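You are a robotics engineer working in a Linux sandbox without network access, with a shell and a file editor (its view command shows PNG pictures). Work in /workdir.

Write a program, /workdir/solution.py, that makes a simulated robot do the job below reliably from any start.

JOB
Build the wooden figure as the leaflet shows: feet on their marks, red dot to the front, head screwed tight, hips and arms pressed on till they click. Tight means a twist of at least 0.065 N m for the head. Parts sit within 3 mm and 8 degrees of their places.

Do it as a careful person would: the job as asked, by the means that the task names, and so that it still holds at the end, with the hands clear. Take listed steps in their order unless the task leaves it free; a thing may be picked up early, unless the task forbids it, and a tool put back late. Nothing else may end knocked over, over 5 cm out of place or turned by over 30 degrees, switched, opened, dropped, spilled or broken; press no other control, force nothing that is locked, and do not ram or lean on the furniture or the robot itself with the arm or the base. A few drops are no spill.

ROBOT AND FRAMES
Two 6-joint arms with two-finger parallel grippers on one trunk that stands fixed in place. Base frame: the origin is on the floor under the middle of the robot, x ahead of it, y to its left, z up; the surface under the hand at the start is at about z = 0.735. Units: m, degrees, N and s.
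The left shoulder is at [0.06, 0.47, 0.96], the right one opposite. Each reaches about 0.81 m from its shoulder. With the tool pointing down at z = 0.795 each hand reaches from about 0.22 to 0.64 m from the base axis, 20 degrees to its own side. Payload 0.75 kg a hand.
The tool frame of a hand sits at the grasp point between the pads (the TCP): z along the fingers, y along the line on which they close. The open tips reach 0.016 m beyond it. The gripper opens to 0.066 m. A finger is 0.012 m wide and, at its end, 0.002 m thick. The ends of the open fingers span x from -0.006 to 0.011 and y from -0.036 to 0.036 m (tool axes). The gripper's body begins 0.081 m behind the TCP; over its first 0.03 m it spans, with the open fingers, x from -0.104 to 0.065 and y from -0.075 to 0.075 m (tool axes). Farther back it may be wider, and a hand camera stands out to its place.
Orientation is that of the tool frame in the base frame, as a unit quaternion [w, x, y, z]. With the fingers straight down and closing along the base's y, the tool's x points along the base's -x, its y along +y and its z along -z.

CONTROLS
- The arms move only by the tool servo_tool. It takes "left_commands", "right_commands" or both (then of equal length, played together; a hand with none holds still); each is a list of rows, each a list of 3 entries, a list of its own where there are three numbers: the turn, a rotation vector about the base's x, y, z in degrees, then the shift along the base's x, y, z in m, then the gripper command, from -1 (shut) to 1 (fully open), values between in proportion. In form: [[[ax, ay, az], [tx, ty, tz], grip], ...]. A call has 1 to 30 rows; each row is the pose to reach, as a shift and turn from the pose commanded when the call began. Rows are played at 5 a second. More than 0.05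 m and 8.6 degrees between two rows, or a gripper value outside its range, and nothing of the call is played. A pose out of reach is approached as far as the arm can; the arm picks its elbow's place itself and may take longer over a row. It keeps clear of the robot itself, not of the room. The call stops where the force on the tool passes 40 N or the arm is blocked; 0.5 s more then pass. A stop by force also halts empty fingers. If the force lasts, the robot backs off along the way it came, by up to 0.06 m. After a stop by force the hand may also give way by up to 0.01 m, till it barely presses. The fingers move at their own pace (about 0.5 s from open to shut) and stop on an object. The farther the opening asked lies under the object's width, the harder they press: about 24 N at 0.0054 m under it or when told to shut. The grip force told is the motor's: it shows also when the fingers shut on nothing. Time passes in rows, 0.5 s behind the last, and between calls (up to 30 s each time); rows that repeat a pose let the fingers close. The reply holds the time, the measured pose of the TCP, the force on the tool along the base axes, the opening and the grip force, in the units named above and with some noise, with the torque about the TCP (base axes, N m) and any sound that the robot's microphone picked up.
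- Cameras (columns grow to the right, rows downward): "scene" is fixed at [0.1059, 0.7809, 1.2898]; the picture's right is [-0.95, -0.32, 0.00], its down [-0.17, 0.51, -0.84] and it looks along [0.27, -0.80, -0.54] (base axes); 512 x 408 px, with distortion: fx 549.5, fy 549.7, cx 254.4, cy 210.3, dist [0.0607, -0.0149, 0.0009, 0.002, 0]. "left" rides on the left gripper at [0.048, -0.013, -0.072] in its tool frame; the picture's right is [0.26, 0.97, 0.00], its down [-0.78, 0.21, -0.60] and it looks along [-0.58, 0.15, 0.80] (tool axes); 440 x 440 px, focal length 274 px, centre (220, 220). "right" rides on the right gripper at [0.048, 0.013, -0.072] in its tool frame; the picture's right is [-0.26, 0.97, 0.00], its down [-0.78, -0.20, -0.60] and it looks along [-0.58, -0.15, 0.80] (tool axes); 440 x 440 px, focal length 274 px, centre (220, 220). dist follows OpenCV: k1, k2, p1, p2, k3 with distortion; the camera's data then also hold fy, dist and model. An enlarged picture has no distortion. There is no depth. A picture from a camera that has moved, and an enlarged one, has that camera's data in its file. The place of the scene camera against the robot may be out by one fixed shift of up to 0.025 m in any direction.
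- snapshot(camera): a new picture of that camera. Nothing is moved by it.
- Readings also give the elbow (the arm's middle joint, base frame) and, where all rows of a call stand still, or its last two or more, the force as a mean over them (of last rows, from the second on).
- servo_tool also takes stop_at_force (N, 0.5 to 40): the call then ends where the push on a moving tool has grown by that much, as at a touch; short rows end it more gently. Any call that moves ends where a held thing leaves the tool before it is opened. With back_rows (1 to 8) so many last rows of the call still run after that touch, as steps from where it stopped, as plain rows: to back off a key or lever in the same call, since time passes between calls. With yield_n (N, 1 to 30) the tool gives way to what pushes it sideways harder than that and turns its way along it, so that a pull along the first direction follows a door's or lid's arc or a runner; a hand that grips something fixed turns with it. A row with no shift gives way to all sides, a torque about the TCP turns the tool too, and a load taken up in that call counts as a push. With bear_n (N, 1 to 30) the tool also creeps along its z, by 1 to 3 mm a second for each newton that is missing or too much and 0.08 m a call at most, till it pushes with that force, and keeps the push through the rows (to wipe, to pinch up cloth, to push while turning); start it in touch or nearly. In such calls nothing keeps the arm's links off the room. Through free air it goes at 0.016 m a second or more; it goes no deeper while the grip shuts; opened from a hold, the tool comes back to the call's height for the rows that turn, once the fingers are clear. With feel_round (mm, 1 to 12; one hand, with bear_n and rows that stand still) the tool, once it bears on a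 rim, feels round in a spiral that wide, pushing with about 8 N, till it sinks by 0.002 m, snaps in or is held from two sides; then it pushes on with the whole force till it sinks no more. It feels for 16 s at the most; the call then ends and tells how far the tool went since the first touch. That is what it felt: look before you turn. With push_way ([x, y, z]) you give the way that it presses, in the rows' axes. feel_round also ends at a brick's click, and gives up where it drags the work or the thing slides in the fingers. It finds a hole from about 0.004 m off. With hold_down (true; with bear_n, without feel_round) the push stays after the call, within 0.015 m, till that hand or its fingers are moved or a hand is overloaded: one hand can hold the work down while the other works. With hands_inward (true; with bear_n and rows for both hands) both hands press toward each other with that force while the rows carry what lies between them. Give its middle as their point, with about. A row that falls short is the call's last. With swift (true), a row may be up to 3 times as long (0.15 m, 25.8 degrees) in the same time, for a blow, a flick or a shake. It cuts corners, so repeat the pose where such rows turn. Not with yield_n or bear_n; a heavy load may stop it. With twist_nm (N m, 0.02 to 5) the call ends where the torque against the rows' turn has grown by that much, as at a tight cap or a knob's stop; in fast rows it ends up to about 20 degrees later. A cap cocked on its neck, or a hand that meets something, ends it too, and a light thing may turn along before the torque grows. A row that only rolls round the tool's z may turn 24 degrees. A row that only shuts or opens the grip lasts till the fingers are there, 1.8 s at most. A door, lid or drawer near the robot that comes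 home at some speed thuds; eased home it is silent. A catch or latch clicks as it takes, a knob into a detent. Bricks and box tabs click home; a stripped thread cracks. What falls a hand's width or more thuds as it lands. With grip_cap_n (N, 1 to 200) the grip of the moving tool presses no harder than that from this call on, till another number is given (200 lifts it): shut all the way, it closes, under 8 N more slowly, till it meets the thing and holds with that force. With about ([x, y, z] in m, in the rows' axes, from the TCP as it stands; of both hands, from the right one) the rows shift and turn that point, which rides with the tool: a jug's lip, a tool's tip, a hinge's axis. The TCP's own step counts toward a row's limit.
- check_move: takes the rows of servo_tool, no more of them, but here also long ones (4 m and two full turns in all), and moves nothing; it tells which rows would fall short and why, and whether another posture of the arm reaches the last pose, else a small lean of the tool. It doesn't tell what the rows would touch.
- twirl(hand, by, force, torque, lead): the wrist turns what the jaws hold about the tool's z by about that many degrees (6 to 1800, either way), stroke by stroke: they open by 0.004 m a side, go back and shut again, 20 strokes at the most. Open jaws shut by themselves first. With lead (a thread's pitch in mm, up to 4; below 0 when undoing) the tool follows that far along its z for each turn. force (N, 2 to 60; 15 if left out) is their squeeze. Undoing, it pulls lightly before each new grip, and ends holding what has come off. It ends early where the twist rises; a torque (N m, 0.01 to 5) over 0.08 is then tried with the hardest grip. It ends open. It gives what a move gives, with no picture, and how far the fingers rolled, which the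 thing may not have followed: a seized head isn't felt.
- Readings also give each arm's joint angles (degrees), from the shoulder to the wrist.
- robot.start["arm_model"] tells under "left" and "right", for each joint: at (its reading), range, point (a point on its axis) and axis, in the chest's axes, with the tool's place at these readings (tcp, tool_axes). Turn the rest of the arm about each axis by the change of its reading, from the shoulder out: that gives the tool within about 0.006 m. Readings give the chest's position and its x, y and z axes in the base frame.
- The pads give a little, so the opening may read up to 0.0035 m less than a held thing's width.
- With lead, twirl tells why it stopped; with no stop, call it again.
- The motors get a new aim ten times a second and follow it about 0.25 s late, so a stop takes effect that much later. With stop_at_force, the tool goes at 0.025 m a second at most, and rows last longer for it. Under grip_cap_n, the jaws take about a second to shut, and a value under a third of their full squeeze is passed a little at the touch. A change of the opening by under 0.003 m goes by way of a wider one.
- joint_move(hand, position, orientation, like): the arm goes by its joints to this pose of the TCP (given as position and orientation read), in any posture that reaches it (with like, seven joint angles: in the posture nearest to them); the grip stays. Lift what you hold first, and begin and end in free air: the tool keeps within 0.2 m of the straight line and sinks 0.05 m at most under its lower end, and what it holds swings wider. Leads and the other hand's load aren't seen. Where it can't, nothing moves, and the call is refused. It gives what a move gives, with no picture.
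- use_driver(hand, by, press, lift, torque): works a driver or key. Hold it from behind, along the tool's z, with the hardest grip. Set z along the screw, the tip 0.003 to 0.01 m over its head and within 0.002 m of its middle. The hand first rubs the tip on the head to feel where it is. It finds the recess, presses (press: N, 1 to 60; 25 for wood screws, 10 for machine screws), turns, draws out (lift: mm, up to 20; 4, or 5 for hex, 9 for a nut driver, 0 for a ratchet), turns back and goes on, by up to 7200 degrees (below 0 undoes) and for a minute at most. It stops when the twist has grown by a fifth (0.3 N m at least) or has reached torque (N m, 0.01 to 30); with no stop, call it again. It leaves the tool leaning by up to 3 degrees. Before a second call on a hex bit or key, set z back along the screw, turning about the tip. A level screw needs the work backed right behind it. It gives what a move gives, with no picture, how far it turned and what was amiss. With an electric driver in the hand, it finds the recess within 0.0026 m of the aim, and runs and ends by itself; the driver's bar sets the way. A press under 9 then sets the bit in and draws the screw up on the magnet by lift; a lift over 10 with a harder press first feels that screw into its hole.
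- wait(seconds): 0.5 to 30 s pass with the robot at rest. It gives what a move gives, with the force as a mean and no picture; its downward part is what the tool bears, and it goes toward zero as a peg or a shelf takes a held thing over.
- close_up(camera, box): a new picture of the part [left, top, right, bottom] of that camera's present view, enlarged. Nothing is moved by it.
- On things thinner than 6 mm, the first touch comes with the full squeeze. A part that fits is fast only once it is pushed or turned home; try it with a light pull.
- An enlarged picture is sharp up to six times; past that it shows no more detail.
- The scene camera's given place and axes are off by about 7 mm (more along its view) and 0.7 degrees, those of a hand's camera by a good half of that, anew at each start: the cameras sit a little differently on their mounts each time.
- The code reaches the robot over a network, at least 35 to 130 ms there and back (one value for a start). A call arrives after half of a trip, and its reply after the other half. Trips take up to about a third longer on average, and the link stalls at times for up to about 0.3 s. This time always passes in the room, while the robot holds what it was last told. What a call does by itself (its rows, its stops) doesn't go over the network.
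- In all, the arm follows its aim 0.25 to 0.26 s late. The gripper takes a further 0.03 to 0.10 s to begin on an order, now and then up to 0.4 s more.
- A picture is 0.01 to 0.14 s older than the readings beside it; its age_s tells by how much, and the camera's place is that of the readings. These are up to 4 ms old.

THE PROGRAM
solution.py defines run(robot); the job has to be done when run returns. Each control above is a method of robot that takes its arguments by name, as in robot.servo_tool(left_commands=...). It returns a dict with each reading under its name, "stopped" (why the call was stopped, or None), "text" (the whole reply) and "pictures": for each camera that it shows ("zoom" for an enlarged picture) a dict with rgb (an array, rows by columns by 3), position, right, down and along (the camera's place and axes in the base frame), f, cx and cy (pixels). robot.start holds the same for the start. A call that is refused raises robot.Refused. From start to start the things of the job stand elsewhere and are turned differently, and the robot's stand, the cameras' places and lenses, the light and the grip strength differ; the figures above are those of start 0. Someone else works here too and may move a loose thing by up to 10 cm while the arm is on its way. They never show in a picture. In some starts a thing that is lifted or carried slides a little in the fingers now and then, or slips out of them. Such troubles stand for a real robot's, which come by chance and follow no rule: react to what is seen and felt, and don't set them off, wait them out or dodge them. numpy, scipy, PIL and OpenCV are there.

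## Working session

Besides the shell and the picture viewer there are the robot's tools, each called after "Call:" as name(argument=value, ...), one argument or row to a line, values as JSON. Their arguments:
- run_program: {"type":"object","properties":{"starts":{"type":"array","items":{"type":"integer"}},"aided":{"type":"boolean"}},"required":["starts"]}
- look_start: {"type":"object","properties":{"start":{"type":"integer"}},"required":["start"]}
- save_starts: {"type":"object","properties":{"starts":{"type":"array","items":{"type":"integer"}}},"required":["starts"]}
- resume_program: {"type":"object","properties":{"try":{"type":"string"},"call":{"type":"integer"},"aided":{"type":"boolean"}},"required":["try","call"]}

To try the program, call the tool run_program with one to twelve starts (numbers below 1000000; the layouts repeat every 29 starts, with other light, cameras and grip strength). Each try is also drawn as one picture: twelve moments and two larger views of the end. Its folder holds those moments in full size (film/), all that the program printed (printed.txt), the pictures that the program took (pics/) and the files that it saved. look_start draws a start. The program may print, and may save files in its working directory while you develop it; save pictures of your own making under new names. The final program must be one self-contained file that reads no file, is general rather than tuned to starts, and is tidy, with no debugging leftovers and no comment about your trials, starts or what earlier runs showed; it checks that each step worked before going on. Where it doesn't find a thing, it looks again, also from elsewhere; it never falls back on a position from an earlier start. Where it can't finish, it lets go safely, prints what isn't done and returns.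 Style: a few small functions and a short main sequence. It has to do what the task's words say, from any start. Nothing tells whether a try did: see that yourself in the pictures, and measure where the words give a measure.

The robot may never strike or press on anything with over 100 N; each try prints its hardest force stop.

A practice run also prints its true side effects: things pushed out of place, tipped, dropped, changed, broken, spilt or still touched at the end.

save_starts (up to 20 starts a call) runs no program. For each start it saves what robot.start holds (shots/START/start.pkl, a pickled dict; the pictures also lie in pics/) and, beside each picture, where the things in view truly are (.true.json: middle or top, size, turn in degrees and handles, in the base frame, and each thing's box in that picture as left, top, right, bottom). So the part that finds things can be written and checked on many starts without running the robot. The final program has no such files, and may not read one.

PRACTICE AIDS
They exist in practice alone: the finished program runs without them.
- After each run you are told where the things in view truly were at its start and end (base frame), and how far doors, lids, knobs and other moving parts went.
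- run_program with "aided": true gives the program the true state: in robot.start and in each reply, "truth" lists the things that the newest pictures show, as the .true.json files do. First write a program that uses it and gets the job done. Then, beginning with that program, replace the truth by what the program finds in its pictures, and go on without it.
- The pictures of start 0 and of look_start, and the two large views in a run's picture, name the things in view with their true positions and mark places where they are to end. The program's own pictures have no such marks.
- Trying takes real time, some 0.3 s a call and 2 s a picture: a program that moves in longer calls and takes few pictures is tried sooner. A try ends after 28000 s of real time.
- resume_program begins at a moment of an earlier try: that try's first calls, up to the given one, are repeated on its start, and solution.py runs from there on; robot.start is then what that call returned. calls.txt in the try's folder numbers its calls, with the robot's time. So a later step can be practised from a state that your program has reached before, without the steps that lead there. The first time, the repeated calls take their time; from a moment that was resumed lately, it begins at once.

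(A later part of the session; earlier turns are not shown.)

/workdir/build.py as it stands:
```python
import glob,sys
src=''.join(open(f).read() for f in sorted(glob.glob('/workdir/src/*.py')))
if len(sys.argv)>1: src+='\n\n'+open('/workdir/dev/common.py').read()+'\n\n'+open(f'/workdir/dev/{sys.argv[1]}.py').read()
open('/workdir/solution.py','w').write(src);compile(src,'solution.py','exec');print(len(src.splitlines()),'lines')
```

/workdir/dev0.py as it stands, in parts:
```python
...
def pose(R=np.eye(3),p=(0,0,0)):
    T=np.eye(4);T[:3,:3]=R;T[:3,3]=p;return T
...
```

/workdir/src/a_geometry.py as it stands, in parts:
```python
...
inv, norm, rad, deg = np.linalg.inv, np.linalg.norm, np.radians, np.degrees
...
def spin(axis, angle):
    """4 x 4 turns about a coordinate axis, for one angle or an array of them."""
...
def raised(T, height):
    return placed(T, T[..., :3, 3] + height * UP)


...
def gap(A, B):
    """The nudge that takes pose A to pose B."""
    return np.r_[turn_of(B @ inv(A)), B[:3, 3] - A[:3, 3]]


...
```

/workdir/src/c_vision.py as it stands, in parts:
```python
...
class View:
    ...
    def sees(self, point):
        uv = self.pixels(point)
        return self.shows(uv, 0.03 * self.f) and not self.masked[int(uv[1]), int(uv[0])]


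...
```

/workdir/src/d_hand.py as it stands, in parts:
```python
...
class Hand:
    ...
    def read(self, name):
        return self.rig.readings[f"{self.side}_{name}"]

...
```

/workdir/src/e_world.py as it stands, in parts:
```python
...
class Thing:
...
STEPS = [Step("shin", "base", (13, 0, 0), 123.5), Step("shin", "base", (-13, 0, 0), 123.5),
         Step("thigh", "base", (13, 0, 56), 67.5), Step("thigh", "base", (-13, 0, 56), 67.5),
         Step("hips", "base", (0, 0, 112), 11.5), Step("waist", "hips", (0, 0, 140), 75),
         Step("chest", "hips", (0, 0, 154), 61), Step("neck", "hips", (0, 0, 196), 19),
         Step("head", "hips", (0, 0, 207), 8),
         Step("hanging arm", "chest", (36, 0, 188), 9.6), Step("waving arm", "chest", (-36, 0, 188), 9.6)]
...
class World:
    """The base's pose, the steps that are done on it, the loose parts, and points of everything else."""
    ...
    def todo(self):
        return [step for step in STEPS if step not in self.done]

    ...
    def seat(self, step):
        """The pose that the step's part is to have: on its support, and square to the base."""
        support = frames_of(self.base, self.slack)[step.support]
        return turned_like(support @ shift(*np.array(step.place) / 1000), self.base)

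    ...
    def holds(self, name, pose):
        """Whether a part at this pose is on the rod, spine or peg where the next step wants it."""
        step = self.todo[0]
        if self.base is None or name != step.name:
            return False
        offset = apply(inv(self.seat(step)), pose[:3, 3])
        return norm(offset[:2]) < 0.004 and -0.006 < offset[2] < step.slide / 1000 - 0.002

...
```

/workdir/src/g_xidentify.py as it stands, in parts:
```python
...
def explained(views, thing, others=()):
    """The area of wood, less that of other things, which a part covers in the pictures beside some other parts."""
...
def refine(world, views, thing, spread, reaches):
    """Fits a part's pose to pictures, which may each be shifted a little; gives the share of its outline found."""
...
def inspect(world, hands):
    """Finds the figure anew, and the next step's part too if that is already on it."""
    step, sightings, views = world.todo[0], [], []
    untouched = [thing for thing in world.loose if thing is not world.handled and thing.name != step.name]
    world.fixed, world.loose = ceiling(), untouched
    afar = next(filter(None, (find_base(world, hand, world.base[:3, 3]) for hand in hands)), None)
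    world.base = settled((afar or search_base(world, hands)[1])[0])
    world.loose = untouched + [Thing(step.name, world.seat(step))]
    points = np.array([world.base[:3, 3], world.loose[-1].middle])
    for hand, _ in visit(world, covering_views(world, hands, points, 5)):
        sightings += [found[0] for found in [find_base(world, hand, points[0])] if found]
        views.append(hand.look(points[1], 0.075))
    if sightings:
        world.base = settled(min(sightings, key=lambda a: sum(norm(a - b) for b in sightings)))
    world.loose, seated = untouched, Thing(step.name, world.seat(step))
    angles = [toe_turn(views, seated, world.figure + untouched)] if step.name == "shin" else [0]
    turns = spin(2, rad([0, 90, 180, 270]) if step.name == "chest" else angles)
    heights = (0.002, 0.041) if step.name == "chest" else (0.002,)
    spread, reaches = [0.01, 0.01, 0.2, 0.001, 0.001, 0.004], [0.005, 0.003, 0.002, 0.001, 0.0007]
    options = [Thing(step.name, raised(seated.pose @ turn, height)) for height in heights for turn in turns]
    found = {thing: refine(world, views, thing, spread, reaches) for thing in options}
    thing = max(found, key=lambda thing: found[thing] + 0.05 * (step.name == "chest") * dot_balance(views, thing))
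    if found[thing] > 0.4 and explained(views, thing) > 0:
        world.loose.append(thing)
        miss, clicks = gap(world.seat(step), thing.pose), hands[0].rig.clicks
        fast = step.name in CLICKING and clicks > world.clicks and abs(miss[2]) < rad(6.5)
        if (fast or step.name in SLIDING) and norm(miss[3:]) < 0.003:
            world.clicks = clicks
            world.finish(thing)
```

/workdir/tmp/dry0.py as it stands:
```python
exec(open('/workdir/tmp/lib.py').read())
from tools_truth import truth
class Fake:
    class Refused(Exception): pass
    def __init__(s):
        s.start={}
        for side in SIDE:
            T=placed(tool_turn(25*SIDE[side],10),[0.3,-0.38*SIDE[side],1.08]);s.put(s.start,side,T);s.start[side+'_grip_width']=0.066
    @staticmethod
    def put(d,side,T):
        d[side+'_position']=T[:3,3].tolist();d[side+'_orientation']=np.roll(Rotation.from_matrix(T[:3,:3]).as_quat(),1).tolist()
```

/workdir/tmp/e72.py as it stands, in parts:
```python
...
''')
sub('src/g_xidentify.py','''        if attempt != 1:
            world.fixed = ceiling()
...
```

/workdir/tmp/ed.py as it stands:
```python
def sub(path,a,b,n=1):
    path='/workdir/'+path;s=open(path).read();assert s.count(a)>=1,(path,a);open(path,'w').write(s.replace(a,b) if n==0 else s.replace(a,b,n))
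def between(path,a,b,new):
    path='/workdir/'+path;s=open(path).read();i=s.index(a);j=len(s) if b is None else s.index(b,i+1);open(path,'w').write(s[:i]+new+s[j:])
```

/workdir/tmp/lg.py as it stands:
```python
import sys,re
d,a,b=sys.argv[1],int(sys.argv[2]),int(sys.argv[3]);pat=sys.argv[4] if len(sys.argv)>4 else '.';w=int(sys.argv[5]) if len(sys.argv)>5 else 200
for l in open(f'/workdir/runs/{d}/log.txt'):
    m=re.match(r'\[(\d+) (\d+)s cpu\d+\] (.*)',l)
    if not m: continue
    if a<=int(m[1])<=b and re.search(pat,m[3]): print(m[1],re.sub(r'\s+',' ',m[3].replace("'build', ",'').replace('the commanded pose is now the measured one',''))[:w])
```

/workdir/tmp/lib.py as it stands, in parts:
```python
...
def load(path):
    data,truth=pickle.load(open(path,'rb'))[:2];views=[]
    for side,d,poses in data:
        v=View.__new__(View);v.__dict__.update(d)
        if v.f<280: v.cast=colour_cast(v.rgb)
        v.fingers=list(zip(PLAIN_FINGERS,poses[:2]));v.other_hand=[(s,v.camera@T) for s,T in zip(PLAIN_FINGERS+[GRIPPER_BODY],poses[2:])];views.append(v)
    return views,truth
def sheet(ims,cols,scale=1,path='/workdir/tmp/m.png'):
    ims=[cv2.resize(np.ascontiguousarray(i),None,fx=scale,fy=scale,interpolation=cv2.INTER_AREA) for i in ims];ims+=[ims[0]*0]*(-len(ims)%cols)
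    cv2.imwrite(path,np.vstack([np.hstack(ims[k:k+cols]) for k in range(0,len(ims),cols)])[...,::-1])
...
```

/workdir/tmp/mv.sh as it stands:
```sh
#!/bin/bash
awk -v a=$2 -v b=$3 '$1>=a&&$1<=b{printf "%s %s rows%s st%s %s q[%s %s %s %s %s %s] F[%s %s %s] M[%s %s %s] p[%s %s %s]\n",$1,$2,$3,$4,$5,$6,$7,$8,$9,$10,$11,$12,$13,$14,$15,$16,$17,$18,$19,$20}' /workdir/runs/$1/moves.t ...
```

```bash
cd /workdir && python3 - <<'EOF'
import sys;sys.path.insert(0,'/workdir/tmp')
from ed import sub
sub('src/g_xidentify.py','''    heights = (0.002, 0.041) if step.name == "chest" else (0.002,)
''','''    if step.name.endswith("arm"):
        turns = spin(1, rad([0, -6, 6]))
    heights = (0.002, 0.041) if step.name == "chest" else (0.002,)
''')
EOF
cat > tmp/ta.py <<'EOF'
exec(open('/workdir/tmp/lib.py').read())
for f in sorted(glob.glob('/workdir/runs/039_start10[12][82]/survey_0[7-9]*.pkl'))[::3][:5]:
    views,truth=load(f);base,n=pickle.load(open(f,'rb'))[2:]
    if n!=9: continue
    w=World();w.base=base;w.done=STEPS[:9];step=w.todo[0];seated=Thing(step.name,w.seat(step));m=seated.middle
    V=[v for v in views if v.sees(m) and v.sees(seated.pose[:3,3])]
    V.sort(key=lambda v:-v.f/norm(v.camera[:3,3]-m));V=[v for k,v in enumerate(V) if all(norm(v.camera-u.camera)>.01 for u in V[:k])][:5]
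    o=[]
    for turn in spin(1,rad([0,-6,6])):
        t=Thing(step.name,raised(seated.pose@turn,.002));s=refine(w,V,t,[0.01,0.01,0.2,0.001,0.001,0.004],[0.005,0.003,0.002,0.001,0.0007])
        o.append(f"{s:.2f} {gap(np.eye(4),inv(seated.pose)@t.pose)*[57,57,57,1e3,1e3,1e3]} ex{explained(V,t)>0} holds{w.holds(t.name,t.pose)}")
    print(f[-22:],len(V),[round(v.f) for v in V]);print(*o,sep='\n',flush=True)
EOF
timeout 100 python3 tmp/ta.py; python3 tmp/lg.py 039_start1021 544 570 . 170; bash tmp/mv.sh 039_start1021 555 568 | cut -c1-170
```

```text
rt1018/survey_0864.pkl 3 [274, 274, 274]
0.45 [-0.19 -0.01  8.13 -0.06  0.03  0.94] exTrue holdsTrue
0.35 [-0.06 -5.96  1.26  0.21  0.71  0.5 ] exTrue holdsTrue
0.65 [-0.82  5.98 15.01  0.43 -0.55  2.28] exTrue holdsTrue
rt1018/survey_0943.pkl 5 [274, 274, 274, 274, 274]
0.51 [-0.05 -0.04 18.04 -0.66 -1.65  1.11] exTrue holdsTrue
0.32 [ 0.54 -5.95 14.34 -0.88 -1.13  1.24] exTrue holdsTrue
0.69 [-0.45  6.12 11.15 -0.27 -0.22  1.29] exTrue holdsTrue
rt1022/survey_0786.pkl 5 [274, 274, 274, 274, 274]
0.36 [ -0.03   0.04 -10.07  -0.56   1.51   0.18] exTrue holdsTrue
0.21 [-0.32 -6.05 -6.62 -0.63  1.49 -0.17] exTrue holdsTrue
0.72 [-0.08  6.03  2.05  0.05 -0.24  1.54] exTrue holdsTrue
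rt1022/survey_0873.pkl 5 [274, 274, 274, 274, 274]
0.41 [-0.15  0.06 -6.28 -0.25  1.38  0.78] exTrue holdsTrue
0.36 [ -0.54  -5.86 -10.4    0.17   1.68   1.05] exTrue holdsTrue
0.82 [-0.19  6.13  2.02  0.44  0.2   1.06] exTrue holdsTrue
rt1022/survey_0968.pkl 5 [274, 274, 274, 274, 274]
0.37 [-0.09  0.07 -6.5  -0.39  1.41  1.02] exTrue holdsTrue
0.23 [ -0.62  -6.01 -10.81  -0.95   2.52   0.8 ] exTrue holdsTrue
0.73 [-0.12  6.19  1.82  0.66  0.4   1.35] exTrue holdsTrue
544 measure [0.85 0.79] miss [ 0.45 0.05 -0. 0.1 -0.7 -0.02] hips [0. 0. 0.] chest [0. 0. 0.]
544 check OK thigh miss [ 0.45 0.05 -0. 0.1 -0.7 -0.02] TRUE base[0.353, 0.059] y-91.0 shi(13,8,28 y0 t0) thi(-13,-0,84 y24 t0) shi(-13,9,28 y0 t0) thi(13,-1,84 y69 t0)
544 CHECKPOINT step4 544
544 best_of hips right score 4.33 at [ 0.31 -0.17 0.79] lean 20->20 goal [0.36 0.06 0.87]
549 refind hips 0.8 [-0.08 0. -0.94 0.8 -0.14 0.09]
551 refind hips 0.85 [ 0.16 -0.03 -0.17 0.33 -0.05 -0.23]
557 grasp hips width 3.6/4.9 hold err [-0.06 0.03 0.07 -0.19 0. -0.45] skew 0
560 find_base left [-0.03 0. 1.93 0.38 0.9 -0.03]
566 measure [0.63 0.19] miss [-0.27 1.28 -0.76 -2.26 1.73 8.01] hips [0. 0. 0.] chest [0. 0. 0.]
566 TROUBLE the figure is not where it should be ['carry_out', 'put_on', 'engage', 'watch'] TRUE base[0.36, 0.072] y-91.0 shi(9,10,35 y1 t11) thi(-7,-2,93 y25 t10) shi(-16,11
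566 CHECKPOINT clear 566
555 right rows2 st0 - q[42.29 31.87 103.23 18.64 58.4 -139.75] F[0.7 0.7 -3.8] M[-0.04 -0.12 0.03] p[0.3048 -0.1738 0.783]
556 right rows2 st0 - q[42.34 31.77 103.32 18.73 58.36 -140.0] F[4.6 4.4 -4.3] M[0.06 -0.15 -0.07] p[0.3043 -0.1735 0.7834]
557 right rows4 st0 - q[42.36 31.72 103.36 18.74 58.36 -139.98] F[4.5 4.2 -0.6] M[0.04 -0.1 0.05] p[0.3041 -0.1735 0.7836]
558 right rows5 st0 hips q[42.37 28.07 102.86 18.09 62.23 -138.54] F[1.4 0.0 -5.4] M[0.14 -0.15 -0.07] p[0.3042 -0.173 0.8123]
559 left rows4 st0 - q[-28.17 -21.2 106.96 1.99 97.12 50.9] F[-0.3 0.9 -1.5] M[-0.14 -0.15 -0.01] p[0.2714 0.3646 1.0841]
561 right rows23 st0 hips q[58.19 42.28 49.73 9.13 72.25 -36.19] F[-6.8 -10.2 1.0] M[-0.24 0.26 0.03] p[0.3506 0.0557 0.9416]
562 right rows2 st0 hips q[58.17 42.45 49.44 9.09 71.65 -35.99] F[-5.6 -8.3 2.5] M[-0.25 0.27 0.02] p[0.3525 0.058 0.9422]
563 left rows25 st0 - q[-62.04 -5.27 126.94 66.03 39.65 -79.48] F[0.2 -0.5 3.1] M[0.09 0.01 0.13] p[0.346 0.1795 0.9819]
564 left rows7 st0 - q[-73.27 10.59 126.92 87.15 32.74 -116.45] F[-1.5 4.3 2.4] M[-0.01 0.16 -0.08] p[0.2859 0.0933 0.8953]
567 right rows4 st0 - q[58.0 42.53 49.56 8.88 70.8 -35.97] F[2.0 3.2 2.7] M[-0.14 0.19 0.02] p[0.3561 0.0587 0.9413]
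568 right rows5 st0 - q[57.28 39.32 47.93 8.75 76.41 -35.78] F[3.1 5.3 -1.8] M[0.2 -0.09 -0.01] p[0.3551 0.0439 0.9794]
```

```bash
cd /workdir && python3 build.py && cp solution.py bak/final_040.py && mkdir -p bak/ctx13_final040 && cp src/*.py bak/ctx13_final040/ && diff bak/final_037.py solution.py; awk 'length>120' solution.py | wc -l; python3 -m pyflakes solution.py 2>&1 | head; python3 -c "import solution; print('import ok')"; grep -nE "open\(|pickle|truth|dbg" solution.py | grep -v reopen; timeout 100 python3 tmp/dry.py 10 | cut -c1-200
```

```text
2335 lines
1527a1528,1529
>     if step.name.endswith("arm"):
>         turns = spin(1, rad([0, -6, 6]))
1535c1537,1540
<         if step.name in SLIDING and norm(gap(world.seat(step), thing.pose)[3:]) < 0.003:
---
>         miss, clicks = gap(world.seat(step), thing.pose), hands[0].rig.clicks
>         fast = step.name in CLICKING and clicks > world.clicks and abs(miss[2]) < rad(6.5)
>         if (fast or step.name in SLIDING) and norm(miss[3:]) < 0.003:
>             world.clicks = clicks
1634,1635c1639,1640
<     tools = thing.pose @ grasps.tool
<     paths = np.stack([tools, backed(tools, 0.015), backed(tools, APPROACH), raised(tools, 0.03)], 1)
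---
>     tools, lift = thing.pose @ grasps.tool, 0.0 if world.holds(thing.name, thing.pose) else 0.03
>     paths = np.stack([tools, backed(tools, 0.015), backed(tools, APPROACH), raised(tools, lift)], 1)
2232a2238,2241
> # How many degrees a part may be turned at each attempt to set it right; one that has clicked is inspected instead.
> LEEWAYS = {"chest": (3, 4, 6), "shin": (3.5, 4.5, 6), **dict.fromkeys(CLICKING, (5.5,))}
> 
> 
2272c2281
<     for leeway in {"chest": (3, 4, 6), "shin": (3.5, 4.5, 6)}.get(step.name, (5.5, 5.5, 6.5)):
---
>     for leeway in LEEWAYS.get(step.name, (5.5, 5.5, 6.5)):
2300c2309,2310
<     survey(world, hands)
---
>     if world.todo:
>         survey(world, hands)
0
python3.13: No module named pyflakes
import ok
10 40s n0.404 bas>L2.9(0.28,0.13,0 n0.404) shiL4.6 shiL4.4 thiL4.7 thiL4.7 hipR3.8 waiR4.1 cheL4.6 necL4.0 hea>R4.3 heaL4.3 hanL3.3 @-139 wavR3.8 @49
```

Call:
run_program(
  starts=[1024,1025,1026,1027,1028,1029,1030,1031],
  aided=false,
)

```text
start 1024: the program ran to its end; ended at 1342 s after 953 calls; force stops 0; side effects: none; picture: runs/040_start1024/film.png
truly, at the start (base frame, m): figure base middle [0.404, 0.033, 0.807], turned -171.0 degrees; shin with foot middle [0.244, 0.032, 0.763], turned 158.0 degrees; thigh middle [0.589, 0.259, 0.763], turned -2.0 degrees; shin with foot middle [0.531, 0.059, 0.763], turned -52.0 degrees; thigh middle [0.4, 0.257, 0.763], turned 78.0 degrees; waist ball middle [0.488, -0.175, 0.754], turned -38.0 degrees; chest piece middle [0.543, -0.102, 0.756], turned -80.0 degrees; neck middle [0.536, -0.037, 0.74], turned 25.0 degrees; hips with spine middle [0.331, -0.233, 0.786], turned 51.0 degrees; head middle [0.424, -0.187, 0.764], turned -90.0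 degrees; hanging arm middle [0.295, 0.201, 0.742], turned -162.0 degrees; waving arm middle [0.317, -0.136, 0.742], turned -130.0 degrees; trunk parts board middle [0.46, -0.137, 0.749], turned -90.0 degrees; leg parts board middle [0.46, 0.185, 0.751], turned -90.0 degrees; yellow t-shirt middle [0.452, 0.419, 0.761], its own corners (two of the hem, then the upper outer ends) [[0.47, 0.411, 0.736], [0.436, 0.469, 0.736], [0.414, 0.506, 0.74], [0.519, 0.346, 0.736]], the middle of its top edge [0.452, 0.534, 0.736], 24% lying open; leaflet middle [0.692, -0.016, 0.868], turned -89.0 degrees
truly, at the end (base frame, m): figure base middle [0.364, 0.065, 0.807], turned -92.0 degrees; shin with foot middle [0.356, 0.078, 0.783], turned -90.0 degrees; thigh middle [0.364, 0.052, 0.839], turned -67.0 degrees; shin with foot middle [0.355, 0.052, 0.783], turned -90.0 degrees; thigh middle [0.364, 0.078, 0.839], turned 1.0 degrees; waist ball middle [0.365, 0.065, 0.902], turned -49.0 degrees; chest piece middle [0.365, 0.065, 0.93], turned -92.0 degrees; neck middle [0.365, 0.065, 0.957], turned -143.0 degrees; hips with spine middle [0.364, 0.065, 0.919], turned 88.0 degrees; head middle [0.364, 0.065, 0.979], turned 59.0 degrees; hanging arm middle [0.365, 0.113, 0.899], turned -89.0 degrees; waving arm middle [0.364, -0.006, 0.965], turned -89.0 degrees; yellow t-shirt middle [0.452, 0.419, 0.761], its own corners (two of the hem, then the upper outer ends) [[0.47, 0.411, 0.736], [0.436, 0.469, 0.736], [0.414, 0.506, 0.74], [0.519, 0.346, 0.736]], the middle of its top edge [0.452, 0.534, 0.736], 24% lying open; leg parts board middle [0.46, 0.185, 0.751], turned -90.0 degrees; trunk parts board middle [0.459, -0.139, 0.749], turned -89.0 degrees
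Setback: the base has been moved
Setback: the fingers did not get hold of the neck
The figure is built.

start 1025: the program ran to its end; ended at 1030 s after 773 calls; force stops 0; side effects: none; picture: runs/040_start1025/film.png
truly, at the start (base frame, m): figure base middle [0.276, 0.129, 0.807], turned -177.0 degrees; shin with foot middle [0.509, 0.275, 0.763], turned 85.0 degrees; thigh middle [0.477, 0.314, 0.763], turned 134.0 degrees; shin with foot middle [0.4, 0.241, 0.775], turned -11.0 degrees; thigh middle [0.324, 0.364, 0.763], turned 83.0 degrees; waist ball middle [0.397, -0.138, 0.742], turned 82.0 degrees; chest piece middle [0.453, 0.136, 0.756], turned -12.0 degrees; neck middle [0.382, 0.059, 0.74], turned 143.0 degrees; hips with spine middle [0.455, -0.109, 0.798], turned -150.0 degrees; head middle [0.382, -0.061, 0.764], turned -25.0 degrees; hanging arm middle [0.25, 0.284, 0.742], turned -122.0 degrees; waving arm middle [0.259, -0.009, 0.742], turned -151.0 degrees; trunk parts board middle [0.41, -0.037, 0.749], turned -90.0 degrees; leg parts board middle [0.395, 0.287, 0.751], turned -90.0 degrees; yellow t-shirt middle [0.402, 0.519, 0.761], its own corners (two of the hem, then the upper outer ends) [[0.42, 0.511, 0.736], [0.386, 0.57, 0.736], [0.364, 0.606, 0.74], [0.469, 0.446, 0.736]], the middle of its top edge [0.402, 0.634, 0.736], 24% lying open; leaflet middle [0.639, 0.095, 0.868], turned -90.0 degrees
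truly, at the end (base frame, m): figure base middle [0.276, 0.125, 0.807], turned -92.0 degrees; shin with foot middle [0.267, 0.138, 0.783], turned -91.0 degrees; thigh middle [0.276, 0.138, 0.839], turned 161.0 degrees; shin with foot middle [0.266, 0.113, 0.783], turned -93.0 degrees; thigh middle [0.275, 0.113, 0.839], turned -115.0 degrees; waist ball middle [0.276, 0.125, 0.902], turned 58.0 degrees; chest piece middle [0.276, 0.125, 0.93], turned -91.0 degrees; neck middle [0.276, 0.125, 0.957], turned 73.0 degrees; hips with spine middle [0.276, 0.125, 0.919], turned -91.0 degrees; head middle [0.276, 0.125, 0.979], turned 45.0 degrees; hanging arm middle [0.276, 0.172, 0.899], turned -89.0 degrees; waving arm middle [0.275, 0.054, 0.965], turned -91.0 degrees; leg parts board middle [0.395, 0.287, 0.751], turned -90.0 degrees; yellow t-shirt middle [0.402, 0.519, 0.761], its own corners (two of the hem, then the upper outer ends) [[0.42, 0.511, 0.736], [0.386, 0.57, 0.736], [0.364, 0.606, 0.74], [0.469, 0.446, 0.736]], the middle of its top edge [0.402, 0.634, 0.736], 24% lying open
The figure is built.

start 1026: the program ran to its end; ended at 1366 s after 960 calls; force stops 0; side effects: none; picture: runs/040_start1026/film.png
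truly, at the start (base frame, m): figure base middle [0.385, 0.035, 0.807], turned -90.0 degrees; shin with foot middle [0.554, 0.01, 0.763], turned -82.0 degrees; thigh middle [0.381, 0.279, 0.763], turned 159.0 degrees; shin with foot middle [0.564, 0.25, 0.763], turned -60.0 degrees; thigh middle [0.541, -0.031, 0.763], turned -131.0 degrees; waist ball middle [0.274, 0.042, 0.742], turned 60.0 degrees; chest piece middle [0.46, -0.041, 0.748], turned -1.0 degrees; neck middle [0.474, -0.205, 0.752], turned -70.0 degrees; hips with spine middle [0.553, -0.112, 0.786], turned -86.0 degrees; head middle [0.424, -0.187, 0.764], turned -90.0 degrees; hanging arm middle [0.327, 0.175, 0.742], turned -167.0 degrees; waving arm middle [0.317, -0.096, 0.742], turned -113.0 degrees; trunk parts board middle [0.46, -0.137, 0.749], turned -90.0 degrees; leg parts board middle [0.46, 0.185, 0.751], turned -90.0 degrees; yellow t-shirt middle [0.452, 0.419, 0.761], its own corners (two of the hem, then the upper outer ends) [[0.47, 0.411, 0.736], [0.436, 0.469, 0.736], [0.414, 0.506, 0.74], [0.519, 0.346, 0.736]], the middle of its top edge [0.452, 0.534, 0.736], 24% lying open; leaflet middle [0.689, -0.005, 0.868], turned -90.0 degrees
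truly, at the end (base frame, m): figure base middle [0.348, 0.04, 0.807], turned -112.0 degrees; shin with foot middle [0.335, 0.031, 0.783], turned -111.0 degrees; thigh middle [0.352, 0.052, 0.839], turned 54.0 degrees; shin with foot middle [0.344, 0.055, 0.783], turned -112.0 degrees; thigh middle [0.343, 0.029, 0.839], turned -104.0 degrees; waist ball middle [0.348, 0.04, 0.902], turned -40.0 degrees; chest piece middle [0.347, 0.04, 0.93], turned -111.0 degrees; neck middle [0.347, 0.04, 0.957], turned -78.0 degrees; hips with spine middle [0.348, 0.04, 0.919], turned -111.0 degrees; head middle [0.348, 0.04, 0.979], turned 85.0 degrees; hanging arm middle [0.365, 0.085, 0.899], turned -110.0 degrees; waving arm middle [0.321, -0.026, 0.965], turned -112.0 degrees; yellow t-shirt middle [0.452, 0.419, 0.761], its own corners (two of the hem, then the upper outer ends) [[0.47, 0.411, 0.736], [0.436, 0.469, 0.736], [0.414, 0.506, 0.74], [0.519, 0.346, 0.736]], the middle of its top edge [0.452, 0.534, 0.736], 24% lying open; leg parts board middle [0.46, 0.185, 0.751], turned -90.0 degrees; trunk parts board middle [0.46, -0.138, 0.749], turned -90.0 degrees
Setback: the base does not rest as it was put down
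The figure is built.

start 1027: the program ran to its end; ended at 1299 s after 899 calls; force stops 0; side effects: none; picture: runs/040_start1027/film.png
truly, at the start (base frame, m): figure base middle [0.372, 0.081, 0.807], turned -93.0 degrees; shin with foot middle [0.27, 0.042, 0.763], turned 24.0 degrees; thigh middle [0.512, 0.317, 0.763], turned 93.0 degrees; shin with foot middle [0.509, 0.111, 0.763], turned 29.0 degrees; thigh middle [0.421, 0.315, 0.763], turned -44.0 degrees; waist ball middle [0.344, -0.166, 0.742], turned 34.0 degrees; chest piece middle [0.566, -0.021, 0.748], turned -66.0 degrees; neck middle [0.51, 0.055, 0.74], turned -21.0 degrees; hips with spine middle [0.638, -0.139, 0.744], turned -77.0 degrees; head middle [0.448, -0.156, 0.764], turned -86.0 degrees; hanging arm middle [0.297, 0.214, 0.742], turned -180.0 degrees; waving arm middle [0.331, -0.064, 0.742], turned -120.0 degrees; trunk parts board middle [0.48, -0.103, 0.749], turned -86.0 degrees; leg parts board middle [0.46, 0.235, 0.751], turned -90.0 degrees; leaflet middle [0.696, 0.116, 0.868], turned -90.0 degrees; yellow t-shirt middle [0.452, 0.469, 0.761], its own corners (two of the hem, then the upper outer ends) [[0.47, 0.461, 0.736], [0.436, 0.519, 0.736], [0.414, 0.556, 0.74], [0.519, 0.396, 0.736]], the middle of its top edge [0.452, 0.584, 0.736], 24% lying open
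truly, at the end (base frame, m): figure base middle [0.379, 0.076, 0.807], turned -93.0 degrees; shin with foot middle [0.371, 0.089, 0.783], turned -90.0 degrees; thigh middle [0.378, 0.063, 0.839], turned -7.0 degrees; shin with foot middle [0.37, 0.063, 0.783], turned -88.0 degrees; thigh middle [0.38, 0.089, 0.839], turned -7.0 degrees; waist ball middle [0.38, 0.076, 0.902], turned 12.0 degrees; chest piece middle [0.379, 0.076, 0.93], turned -91.0 degrees; neck middle [0.38, 0.076, 0.957], turned 42.0 degrees; hips with spine middle [0.379, 0.076, 0.919], turned -91.0 degrees; head middle [0.379, 0.076, 0.979], turned 78.0 degrees; hanging arm middle [0.38, 0.124, 0.899], turned -92.0 degrees; waving arm middle [0.377, 0.006, 0.965], turned -93.0 degrees; yellow t-shirt middle [0.452, 0.469, 0.761], its own corners (two of the hem, then the upper outer ends) [[0.47, 0.461, 0.736], [0.436, 0.519, 0.736], [0.414, 0.556, 0.74], [0.519, 0.396, 0.736]], the middle of its top edge [0.452, 0.584, 0.736], 24% lying open; leg parts board middle [0.46, 0.235, 0.751], turned -90.0 degrees
Setback: the right hand was stopped: stopped in row 5 (right hand): the held thing left the tool; the commanded pose is now the measured one
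The figure is built.

start 1028: the program ran to its end; ended at 3645 s after 1989 calls; force stops 0; side effects: none; picture: runs/040_start1028/film.png
truly, at the start (base frame, m): figure base middle [0.542, 0.074, 0.807], turned 174.0 degrees; shin with foot middle [0.494, 0.222, 0.775], turned -27.0 degrees; thigh middle [0.349, 0.199, 0.763], turned 72.0 degrees; shin with foot middle [0.357, 0.153, 0.763], turned 176.0 degrees; thigh middle [0.538, 0.196, 0.775], turned -42.0 degrees; waist ball middle [0.662, 0.206, 0.742], turned 38.0 degrees; chest piece middle [0.412, 0.073, 0.756], turned 137.0 degrees; neck middle [0.376, -0.13, 0.74], turned 126.0 degrees; hips with spine middle [0.6, -0.054, 0.798], turned 27.0 degrees; head middle [0.529, -0.149, 0.764], turned -94.0 degrees; hanging arm middle [0.436, 0.216, 0.742], turned -173.0 degrees; waving arm middle [0.397, -0.044, 0.742], turned -126.0 degrees; leg parts board middle [0.56, 0.235, 0.751], turned -90.0 degrees; yellow t-shirt middle [0.552, 0.469, 0.761], its own corners (two of the hem, then the upper outer ends) [[0.57, 0.461, 0.736], [0.536, 0.519, 0.736], [0.514, 0.556, 0.74], [0.619, 0.396, 0.736]], the middle of its top edge [0.552, 0.584, 0.736], 24% lying open; trunk parts board middle [0.568, -0.101, 0.749], turned -94.0 degrees
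truly, at the end (base frame, m): figure base middle [0.379, 0.081, 0.807], turned -105.0 degrees; shin with foot middle [0.374, 0.095, 0.783], turned -103.0 degrees; shin with foot middle [0.367, 0.071, 0.783], turned -105.0 degrees; thigh middle [0.375, 0.068, 0.839], turned -120.0 degrees; waist ball middle [0.379, 0.081, 0.902], turned -36.0 degrees; chest piece middle [0.379, 0.08, 0.93], turned -105.0 degrees; neck middle [0.379, 0.08, 0.957], turned 93.0 degrees; hips with spine middle [0.379, 0.081, 0.919], turned 76.0 degrees; head middle [0.442, -0.054, 0.752], turned -129.0 degrees; hanging arm middle [0.436, 0.216, 0.742], turned -173.0 degrees; waving arm middle [0.397, -0.044, 0.742], turned -126.0 degrees; yellow t-shirt middle [0.552, 0.469, 0.761], its own corners (two of the hem, then the upper outer ends) [[0.57, 0.461, 0.736], [0.536, 0.519, 0.736], [0.514, 0.556, 0.74], [0.619, 0.396, 0.736]], the middle of its top edge [0.552, 0.584, 0.736], 24% lying open
Setback: there is no way to bring the head to the figure
Setback: there is no way to bring the head to the figure
Setback: there is no way to bring the head to the figure
Setback: there is no way to bring the head to the figure
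Setback: there is no way to bring the head to the figure
Setback: there is no way to bring the head to the figure
Setback: there is no way to bring the head to the figure
Setback: there is no way to bring the head to the figure
Not done: head, hanging arm, waving arm

start 1029: the program ran to its end; ended at 1247 s after 921 calls; force stops 0; side effects: none; picture: runs/040_start1029/film.png
truly, at the start (base frame, m): figure base middle [0.399, 0.029, 0.807], turned -100.0 degrees; shin with foot middle [0.544, 0.072, 0.763], turned 128.0 degrees; thigh middle [0.475, 0.265, 0.763], turned -33.0 degrees; shin with foot middle [0.552, 0.163, 0.763], turned -100.0 degrees; thigh middle [0.259, -0.029, 0.763], turned 156.0 degrees; waist ball middle [0.27, 0.06, 0.742], turned 45.0 degrees; chest piece middle [0.355, -0.226, 0.756], turned 141.0 degrees; neck middle [0.432, -0.24, 0.74], turned -46.0 degrees; hips with spine middle [0.526, -0.202, 0.798], turned 116.0 degrees; head middle [0.444, -0.139, 0.764], turned -45.0 degrees; hanging arm middle [0.322, 0.211, 0.742], turned -142.0 degrees; waving arm middle [0.309, -0.115, 0.742], turned -110.0 degrees; leg parts board middle [0.46, 0.185, 0.751], turned -90.0 degrees; trunk parts board middle [0.46, -0.137, 0.749], turned -90.0 degrees; leaflet middle [0.691, -0.008, 0.868], turned -88.0 degrees; yellow t-shirt middle [0.452, 0.419, 0.761], its own corners (two of the hem, then the upper outer ends) [[0.47, 0.411, 0.736], [0.436, 0.469, 0.736], [0.414, 0.506, 0.74], [0.519, 0.346, 0.736]], the middle of its top edge [0.452, 0.534, 0.736], 24% lying open
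truly, at the end (base frame, m): figure base middle [0.356, 0.064, 0.807], turned -96.0 degrees; shin with foot middle [0.346, 0.052, 0.783], turned -97.0 degrees; thigh middle [0.358, 0.076, 0.839], turned -27.0 degrees; shin with foot middle [0.349, 0.077, 0.783], turned -96.0 degrees; thigh middle [0.355, 0.051, 0.839], turned 130.0 degrees; waist ball middle [0.356, 0.064, 0.902], turned -35.0 degrees; chest piece middle [0.356, 0.064, 0.93], turned -93.0 degrees; neck middle [0.356, 0.064, 0.957], turned -66.0 degrees; hips with spine middle [0.356, 0.064, 0.919], turned 87.0 degrees; head middle [0.356, 0.064, 0.979], turned -62.0 degrees; hanging arm middle [0.359, 0.112, 0.899], turned -93.0 degrees; waving arm middle [0.355, -0.007, 0.965], turned -89.0 degrees; yellow t-shirt middle [0.452, 0.419, 0.761], its own corners (two of the hem, then the upper outer ends) [[0.47, 0.411, 0.736], [0.436, 0.469, 0.736], [0.414, 0.506, 0.74], [0.519, 0.346, 0.736]], the middle of its top edge [0.452, 0.534, 0.736], 24% lying open; leg parts board middle [0.46, 0.185, 0.751], turned -90.0 degrees; trunk parts board middle [0.46, -0.137, 0.749], turned -90.0 degrees
Setback: the waist is not where it was
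Setback: the waving arm does not sit in its place
The figure is built.

start 1030: the program ran to its end; ended at 1617 s after 1138 calls; force stops 1, the hardest at 40 N; side effects: none; picture: runs/040_start1030/film.png
truly, at the start (base frame, m): figure base middle [0.433, -0.027, 0.807], turned 5.0 degrees; shin with foot middle [0.54, 0.231, 0.763], turned 5.0 degrees; thigh middle [0.55, 0.104, 0.775], turned -115.0 degrees; shin with foot middle [0.613, 0.205, 0.763], turned -70.0 degrees; thigh middle [0.597, -0.019, 0.763], turned 127.0 degrees; waist ball middle [0.652, -0.183, 0.742], turned 109.0 degrees; chest piece middle [0.584, -0.223, 0.768], turned -49.0 degrees; neck middle [0.343, -0.142, 0.74], turned 156.0 degrees; hips with spine middle [0.604, 0.031, 0.786], turned -12.0 degrees; head middle [0.506, -0.246, 0.764], turned -90.0 degrees; hanging arm middle [0.454, 0.114, 0.742], turned -171.0 degrees; waving arm middle [0.427, -0.194, 0.742], turned -127.0 degrees; trunk parts board middle [0.56, -0.187, 0.749], turned -90.0 degrees; leg parts board middle [0.59, 0.131, 0.751], turned -88.0 degrees; yellow t-shirt middle [0.552, 0.369, 0.761], its own corners (two of the hem, then the upper outer ends) [[0.57, 0.361, 0.736], [0.536, 0.419, 0.736], [0.514, 0.456, 0.74], [0.619, 0.296, 0.736]], the middle of its top edge [0.552, 0.484, 0.736], 24% lying open
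truly, at the end (base frame, m): figure base middle [0.378, 0.102, 0.807], turned -88.0 degrees; shin with foot middle [0.369, 0.115, 0.783], turned -87.0 degrees; thigh middle [0.378, 0.115, 0.839], turned -122.0 degrees; shin with foot middle [0.37, 0.089, 0.783], turned -88.0 degrees; thigh middle [0.379, 0.089, 0.839], turned 163.0 degrees; waist ball middle [0.378, 0.102, 0.902], turned 175.0 degrees; chest piece middle [0.379, 0.102, 0.93], turned -89.0 degrees; neck middle [0.379, 0.102, 0.957], turned 153.0 degrees; hips with spine middle [0.378, 0.102, 0.919], turned -89.0 degrees; head middle [0.378, 0.102, 0.979], turned 97.0 degrees; hanging arm middle [0.378, 0.15, 0.899], turned -90.0 degrees; waving arm middle [0.381, 0.031, 0.965], turned -88.0 degrees; yellow t-shirt middle [0.552, 0.369, 0.761], its own corners (two of the hem, then the upper outer ends) [[0.57, 0.361, 0.736], [0.536, 0.419, 0.736], [0.514, 0.456, 0.74], [0.619, 0.296, 0.736]], the middle of its top edge [0.552, 0.484, 0.736], 24% lying open
Setback: there is no way to bring the waist to the figure
Setback: the neck is not where it was
Setback: the head does not rest as it was put down
The figure is built.

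start 1031: the program ran to its end; ended at 1045 s after 807 calls; force stops 0; side effects: none; picture: runs/040_start1031/film.png
truly, at the start (base frame, m): figure base middle [0.433, 0.138, 0.807], turned -95.0 degrees; shin with foot middle [0.552, 0.18, 0.763], turned -132.0 degrees; thigh middle [0.643, 0.339, 0.763], turned 121.0 degrees; shin with foot middle [0.296, 0.137, 0.763], turned 158.0 degrees; thigh middle [0.596, 0.07, 0.763], turned -63.0 degrees; waist ball middle [0.302, 0.042, 0.742], turned 94.0 degrees; chest piece middle [0.552, -0.002, 0.768], turned 107.0 degrees; neck middle [0.543, 0.114, 0.74], turned 142.0 degrees; hips with spine middle [0.562, -0.101, 0.798], turned -91.0 degrees; head middle [0.507, -0.105, 0.764], turned -86.0 degrees; hanging arm middle [0.378, 0.291, 0.742], turned -173.0 degrees; waving arm middle [0.344, -0.045, 0.742], turned -129.0 degrees; trunk parts board middle [0.54, -0.053, 0.749], turned -86.0 degrees; leg parts board middle [0.51, 0.285, 0.751], turned -90.0 degrees; yellow t-shirt middle [0.502, 0.519, 0.761], its own corners (two of the hem, then the upper outer ends) [[0.52, 0.511, 0.736], [0.486, 0.57, 0.736], [0.464, 0.606, 0.74], [0.568, 0.446, 0.736]], the middle of its top edge [0.502, 0.634, 0.736], 24% lying open
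truly, at the end (base frame, m): figure base middle [0.387, 0.079, 0.807], turned -89.0 degrees; shin with foot middle [0.378, 0.065, 0.783], turned -91.0 degrees; thigh middle [0.386, 0.091, 0.839], turned 84.0 degrees; shin with foot middle [0.378, 0.091, 0.783], turned -86.0 degrees; thigh middle [0.387, 0.066, 0.839], turned -108.0 degrees; waist ball middle [0.387, 0.079, 0.902], turned 38.0 degrees; chest piece middle [0.386, 0.078, 0.93], turned -89.0 degrees; neck middle [0.386, 0.078, 0.957], turned 74.0 degrees; hips with spine middle [0.387, 0.079, 0.919], turned -89.0 degrees; head middle [0.387, 0.079, 0.979], turned -158.0 degrees; hanging arm middle [0.386, 0.126, 0.899], turned -91.0 degrees; waving arm middle [0.386, 0.007, 0.965], turned -91.0 degrees; leg parts board middle [0.51, 0.285, 0.751], turned -90.0 degrees; yellow t-shirt middle [0.502, 0.519, 0.761], its own corners (two of the hem, then the upper outer ends) [[0.52, 0.511, 0.736], [0.486, 0.57, 0.736], [0.464, 0.606, 0.74], [0.568, 0.446, 0.736]], the middle of its top edge [0.502, 0.634, 0.736], 24% lying open
The figure is built.
```

View /workdir/runs/040_start1028/film.png

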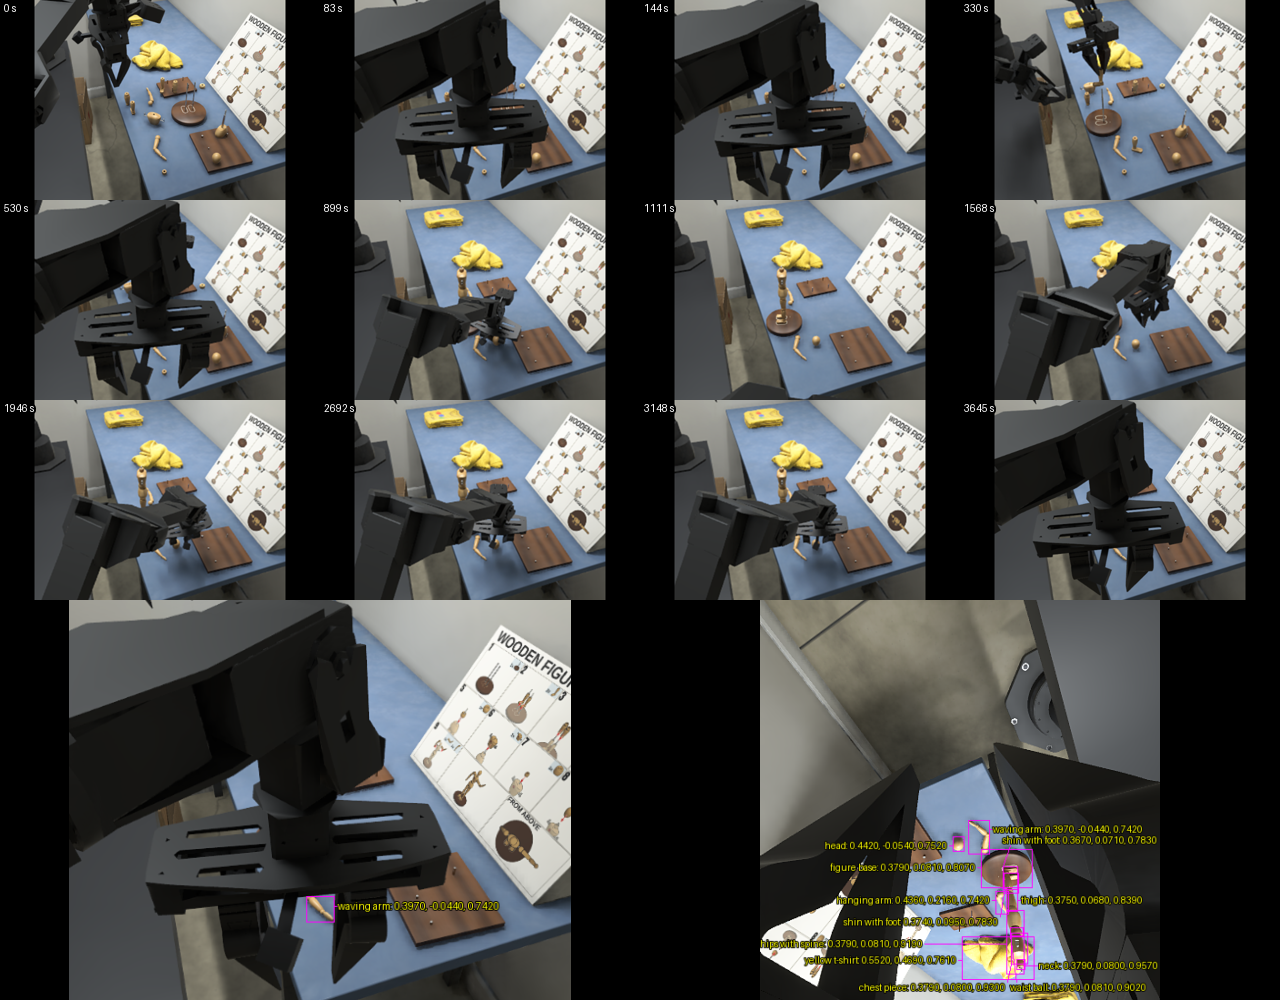

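View /workdir/runs/040_start1027/film.png

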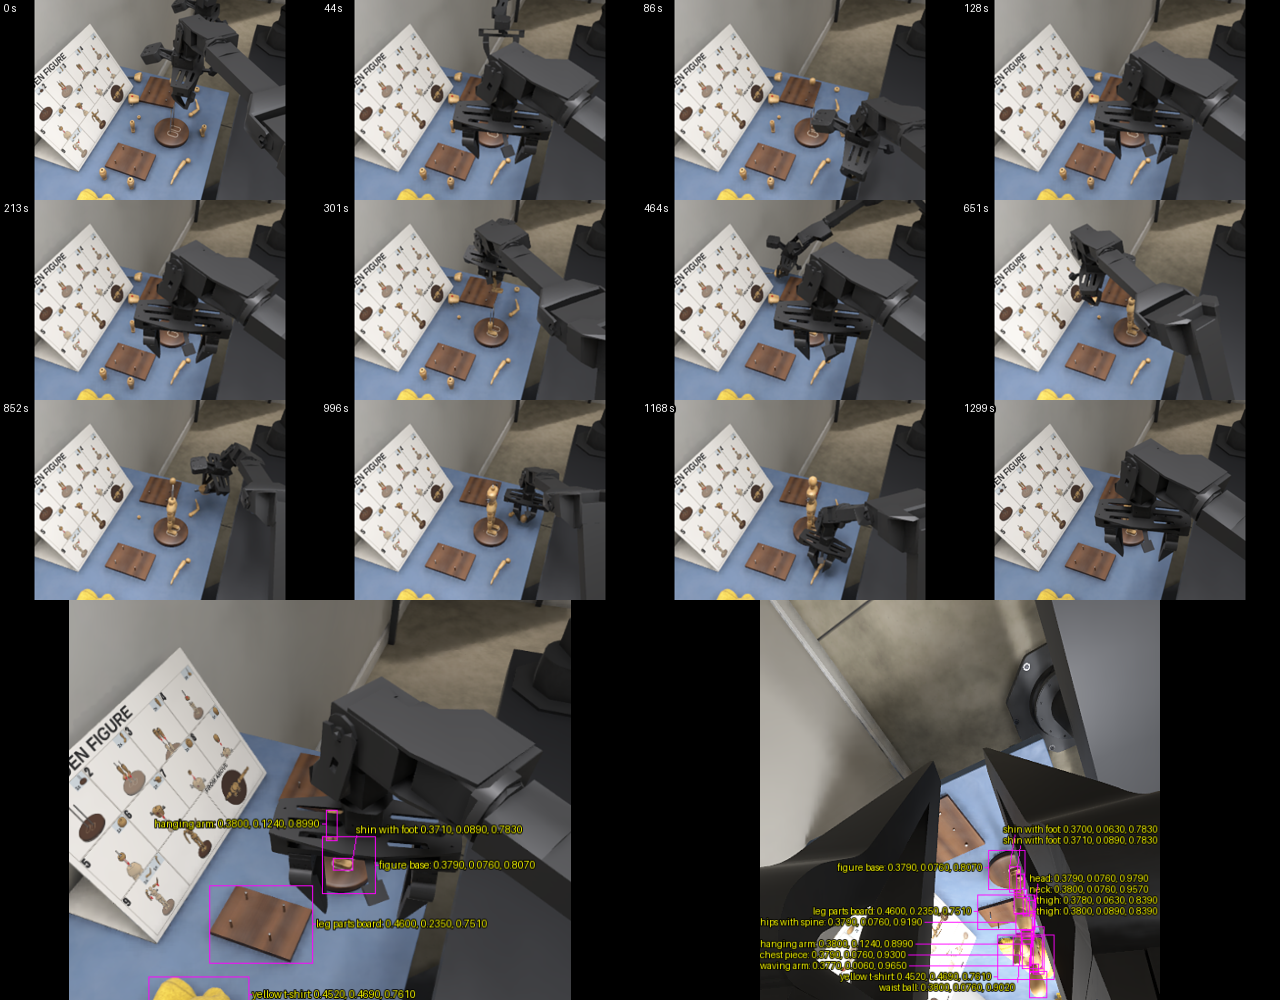

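```bash
cd /workdir && cmp solution.py bak/final_040.py && cmp solution.py runs/040_start1028/solution.py && echo "solution.py is the tested file"; for d in runs/038_start101[56] runs/040_start*; do echo "$d: $(grep -c Setback $d/printed.txt) setbacks; $(tail -n 1 $d/printed.txt)"; done
```

```text
solution.py is the tested file
runs/038_start1015: 0 setbacks; The figure is built.
runs/038_start1016: 1 setbacks; The figure is built.
runs/040_start1024: 2 setbacks; The figure is built.
runs/040_start1025: 0 setbacks; The figure is built.
runs/040_start1026: 1 setbacks; The figure is built.
runs/040_start1027: 1 setbacks; The figure is built.
runs/040_start1028: 8 setbacks; Not done: head, hanging arm, waving arm
runs/040_start1029: 2 setbacks; The figure is built.
runs/040_start1030: 3 setbacks; The figure is built.
runs/040_start1031: 0 setbacks; The figure is built.
```

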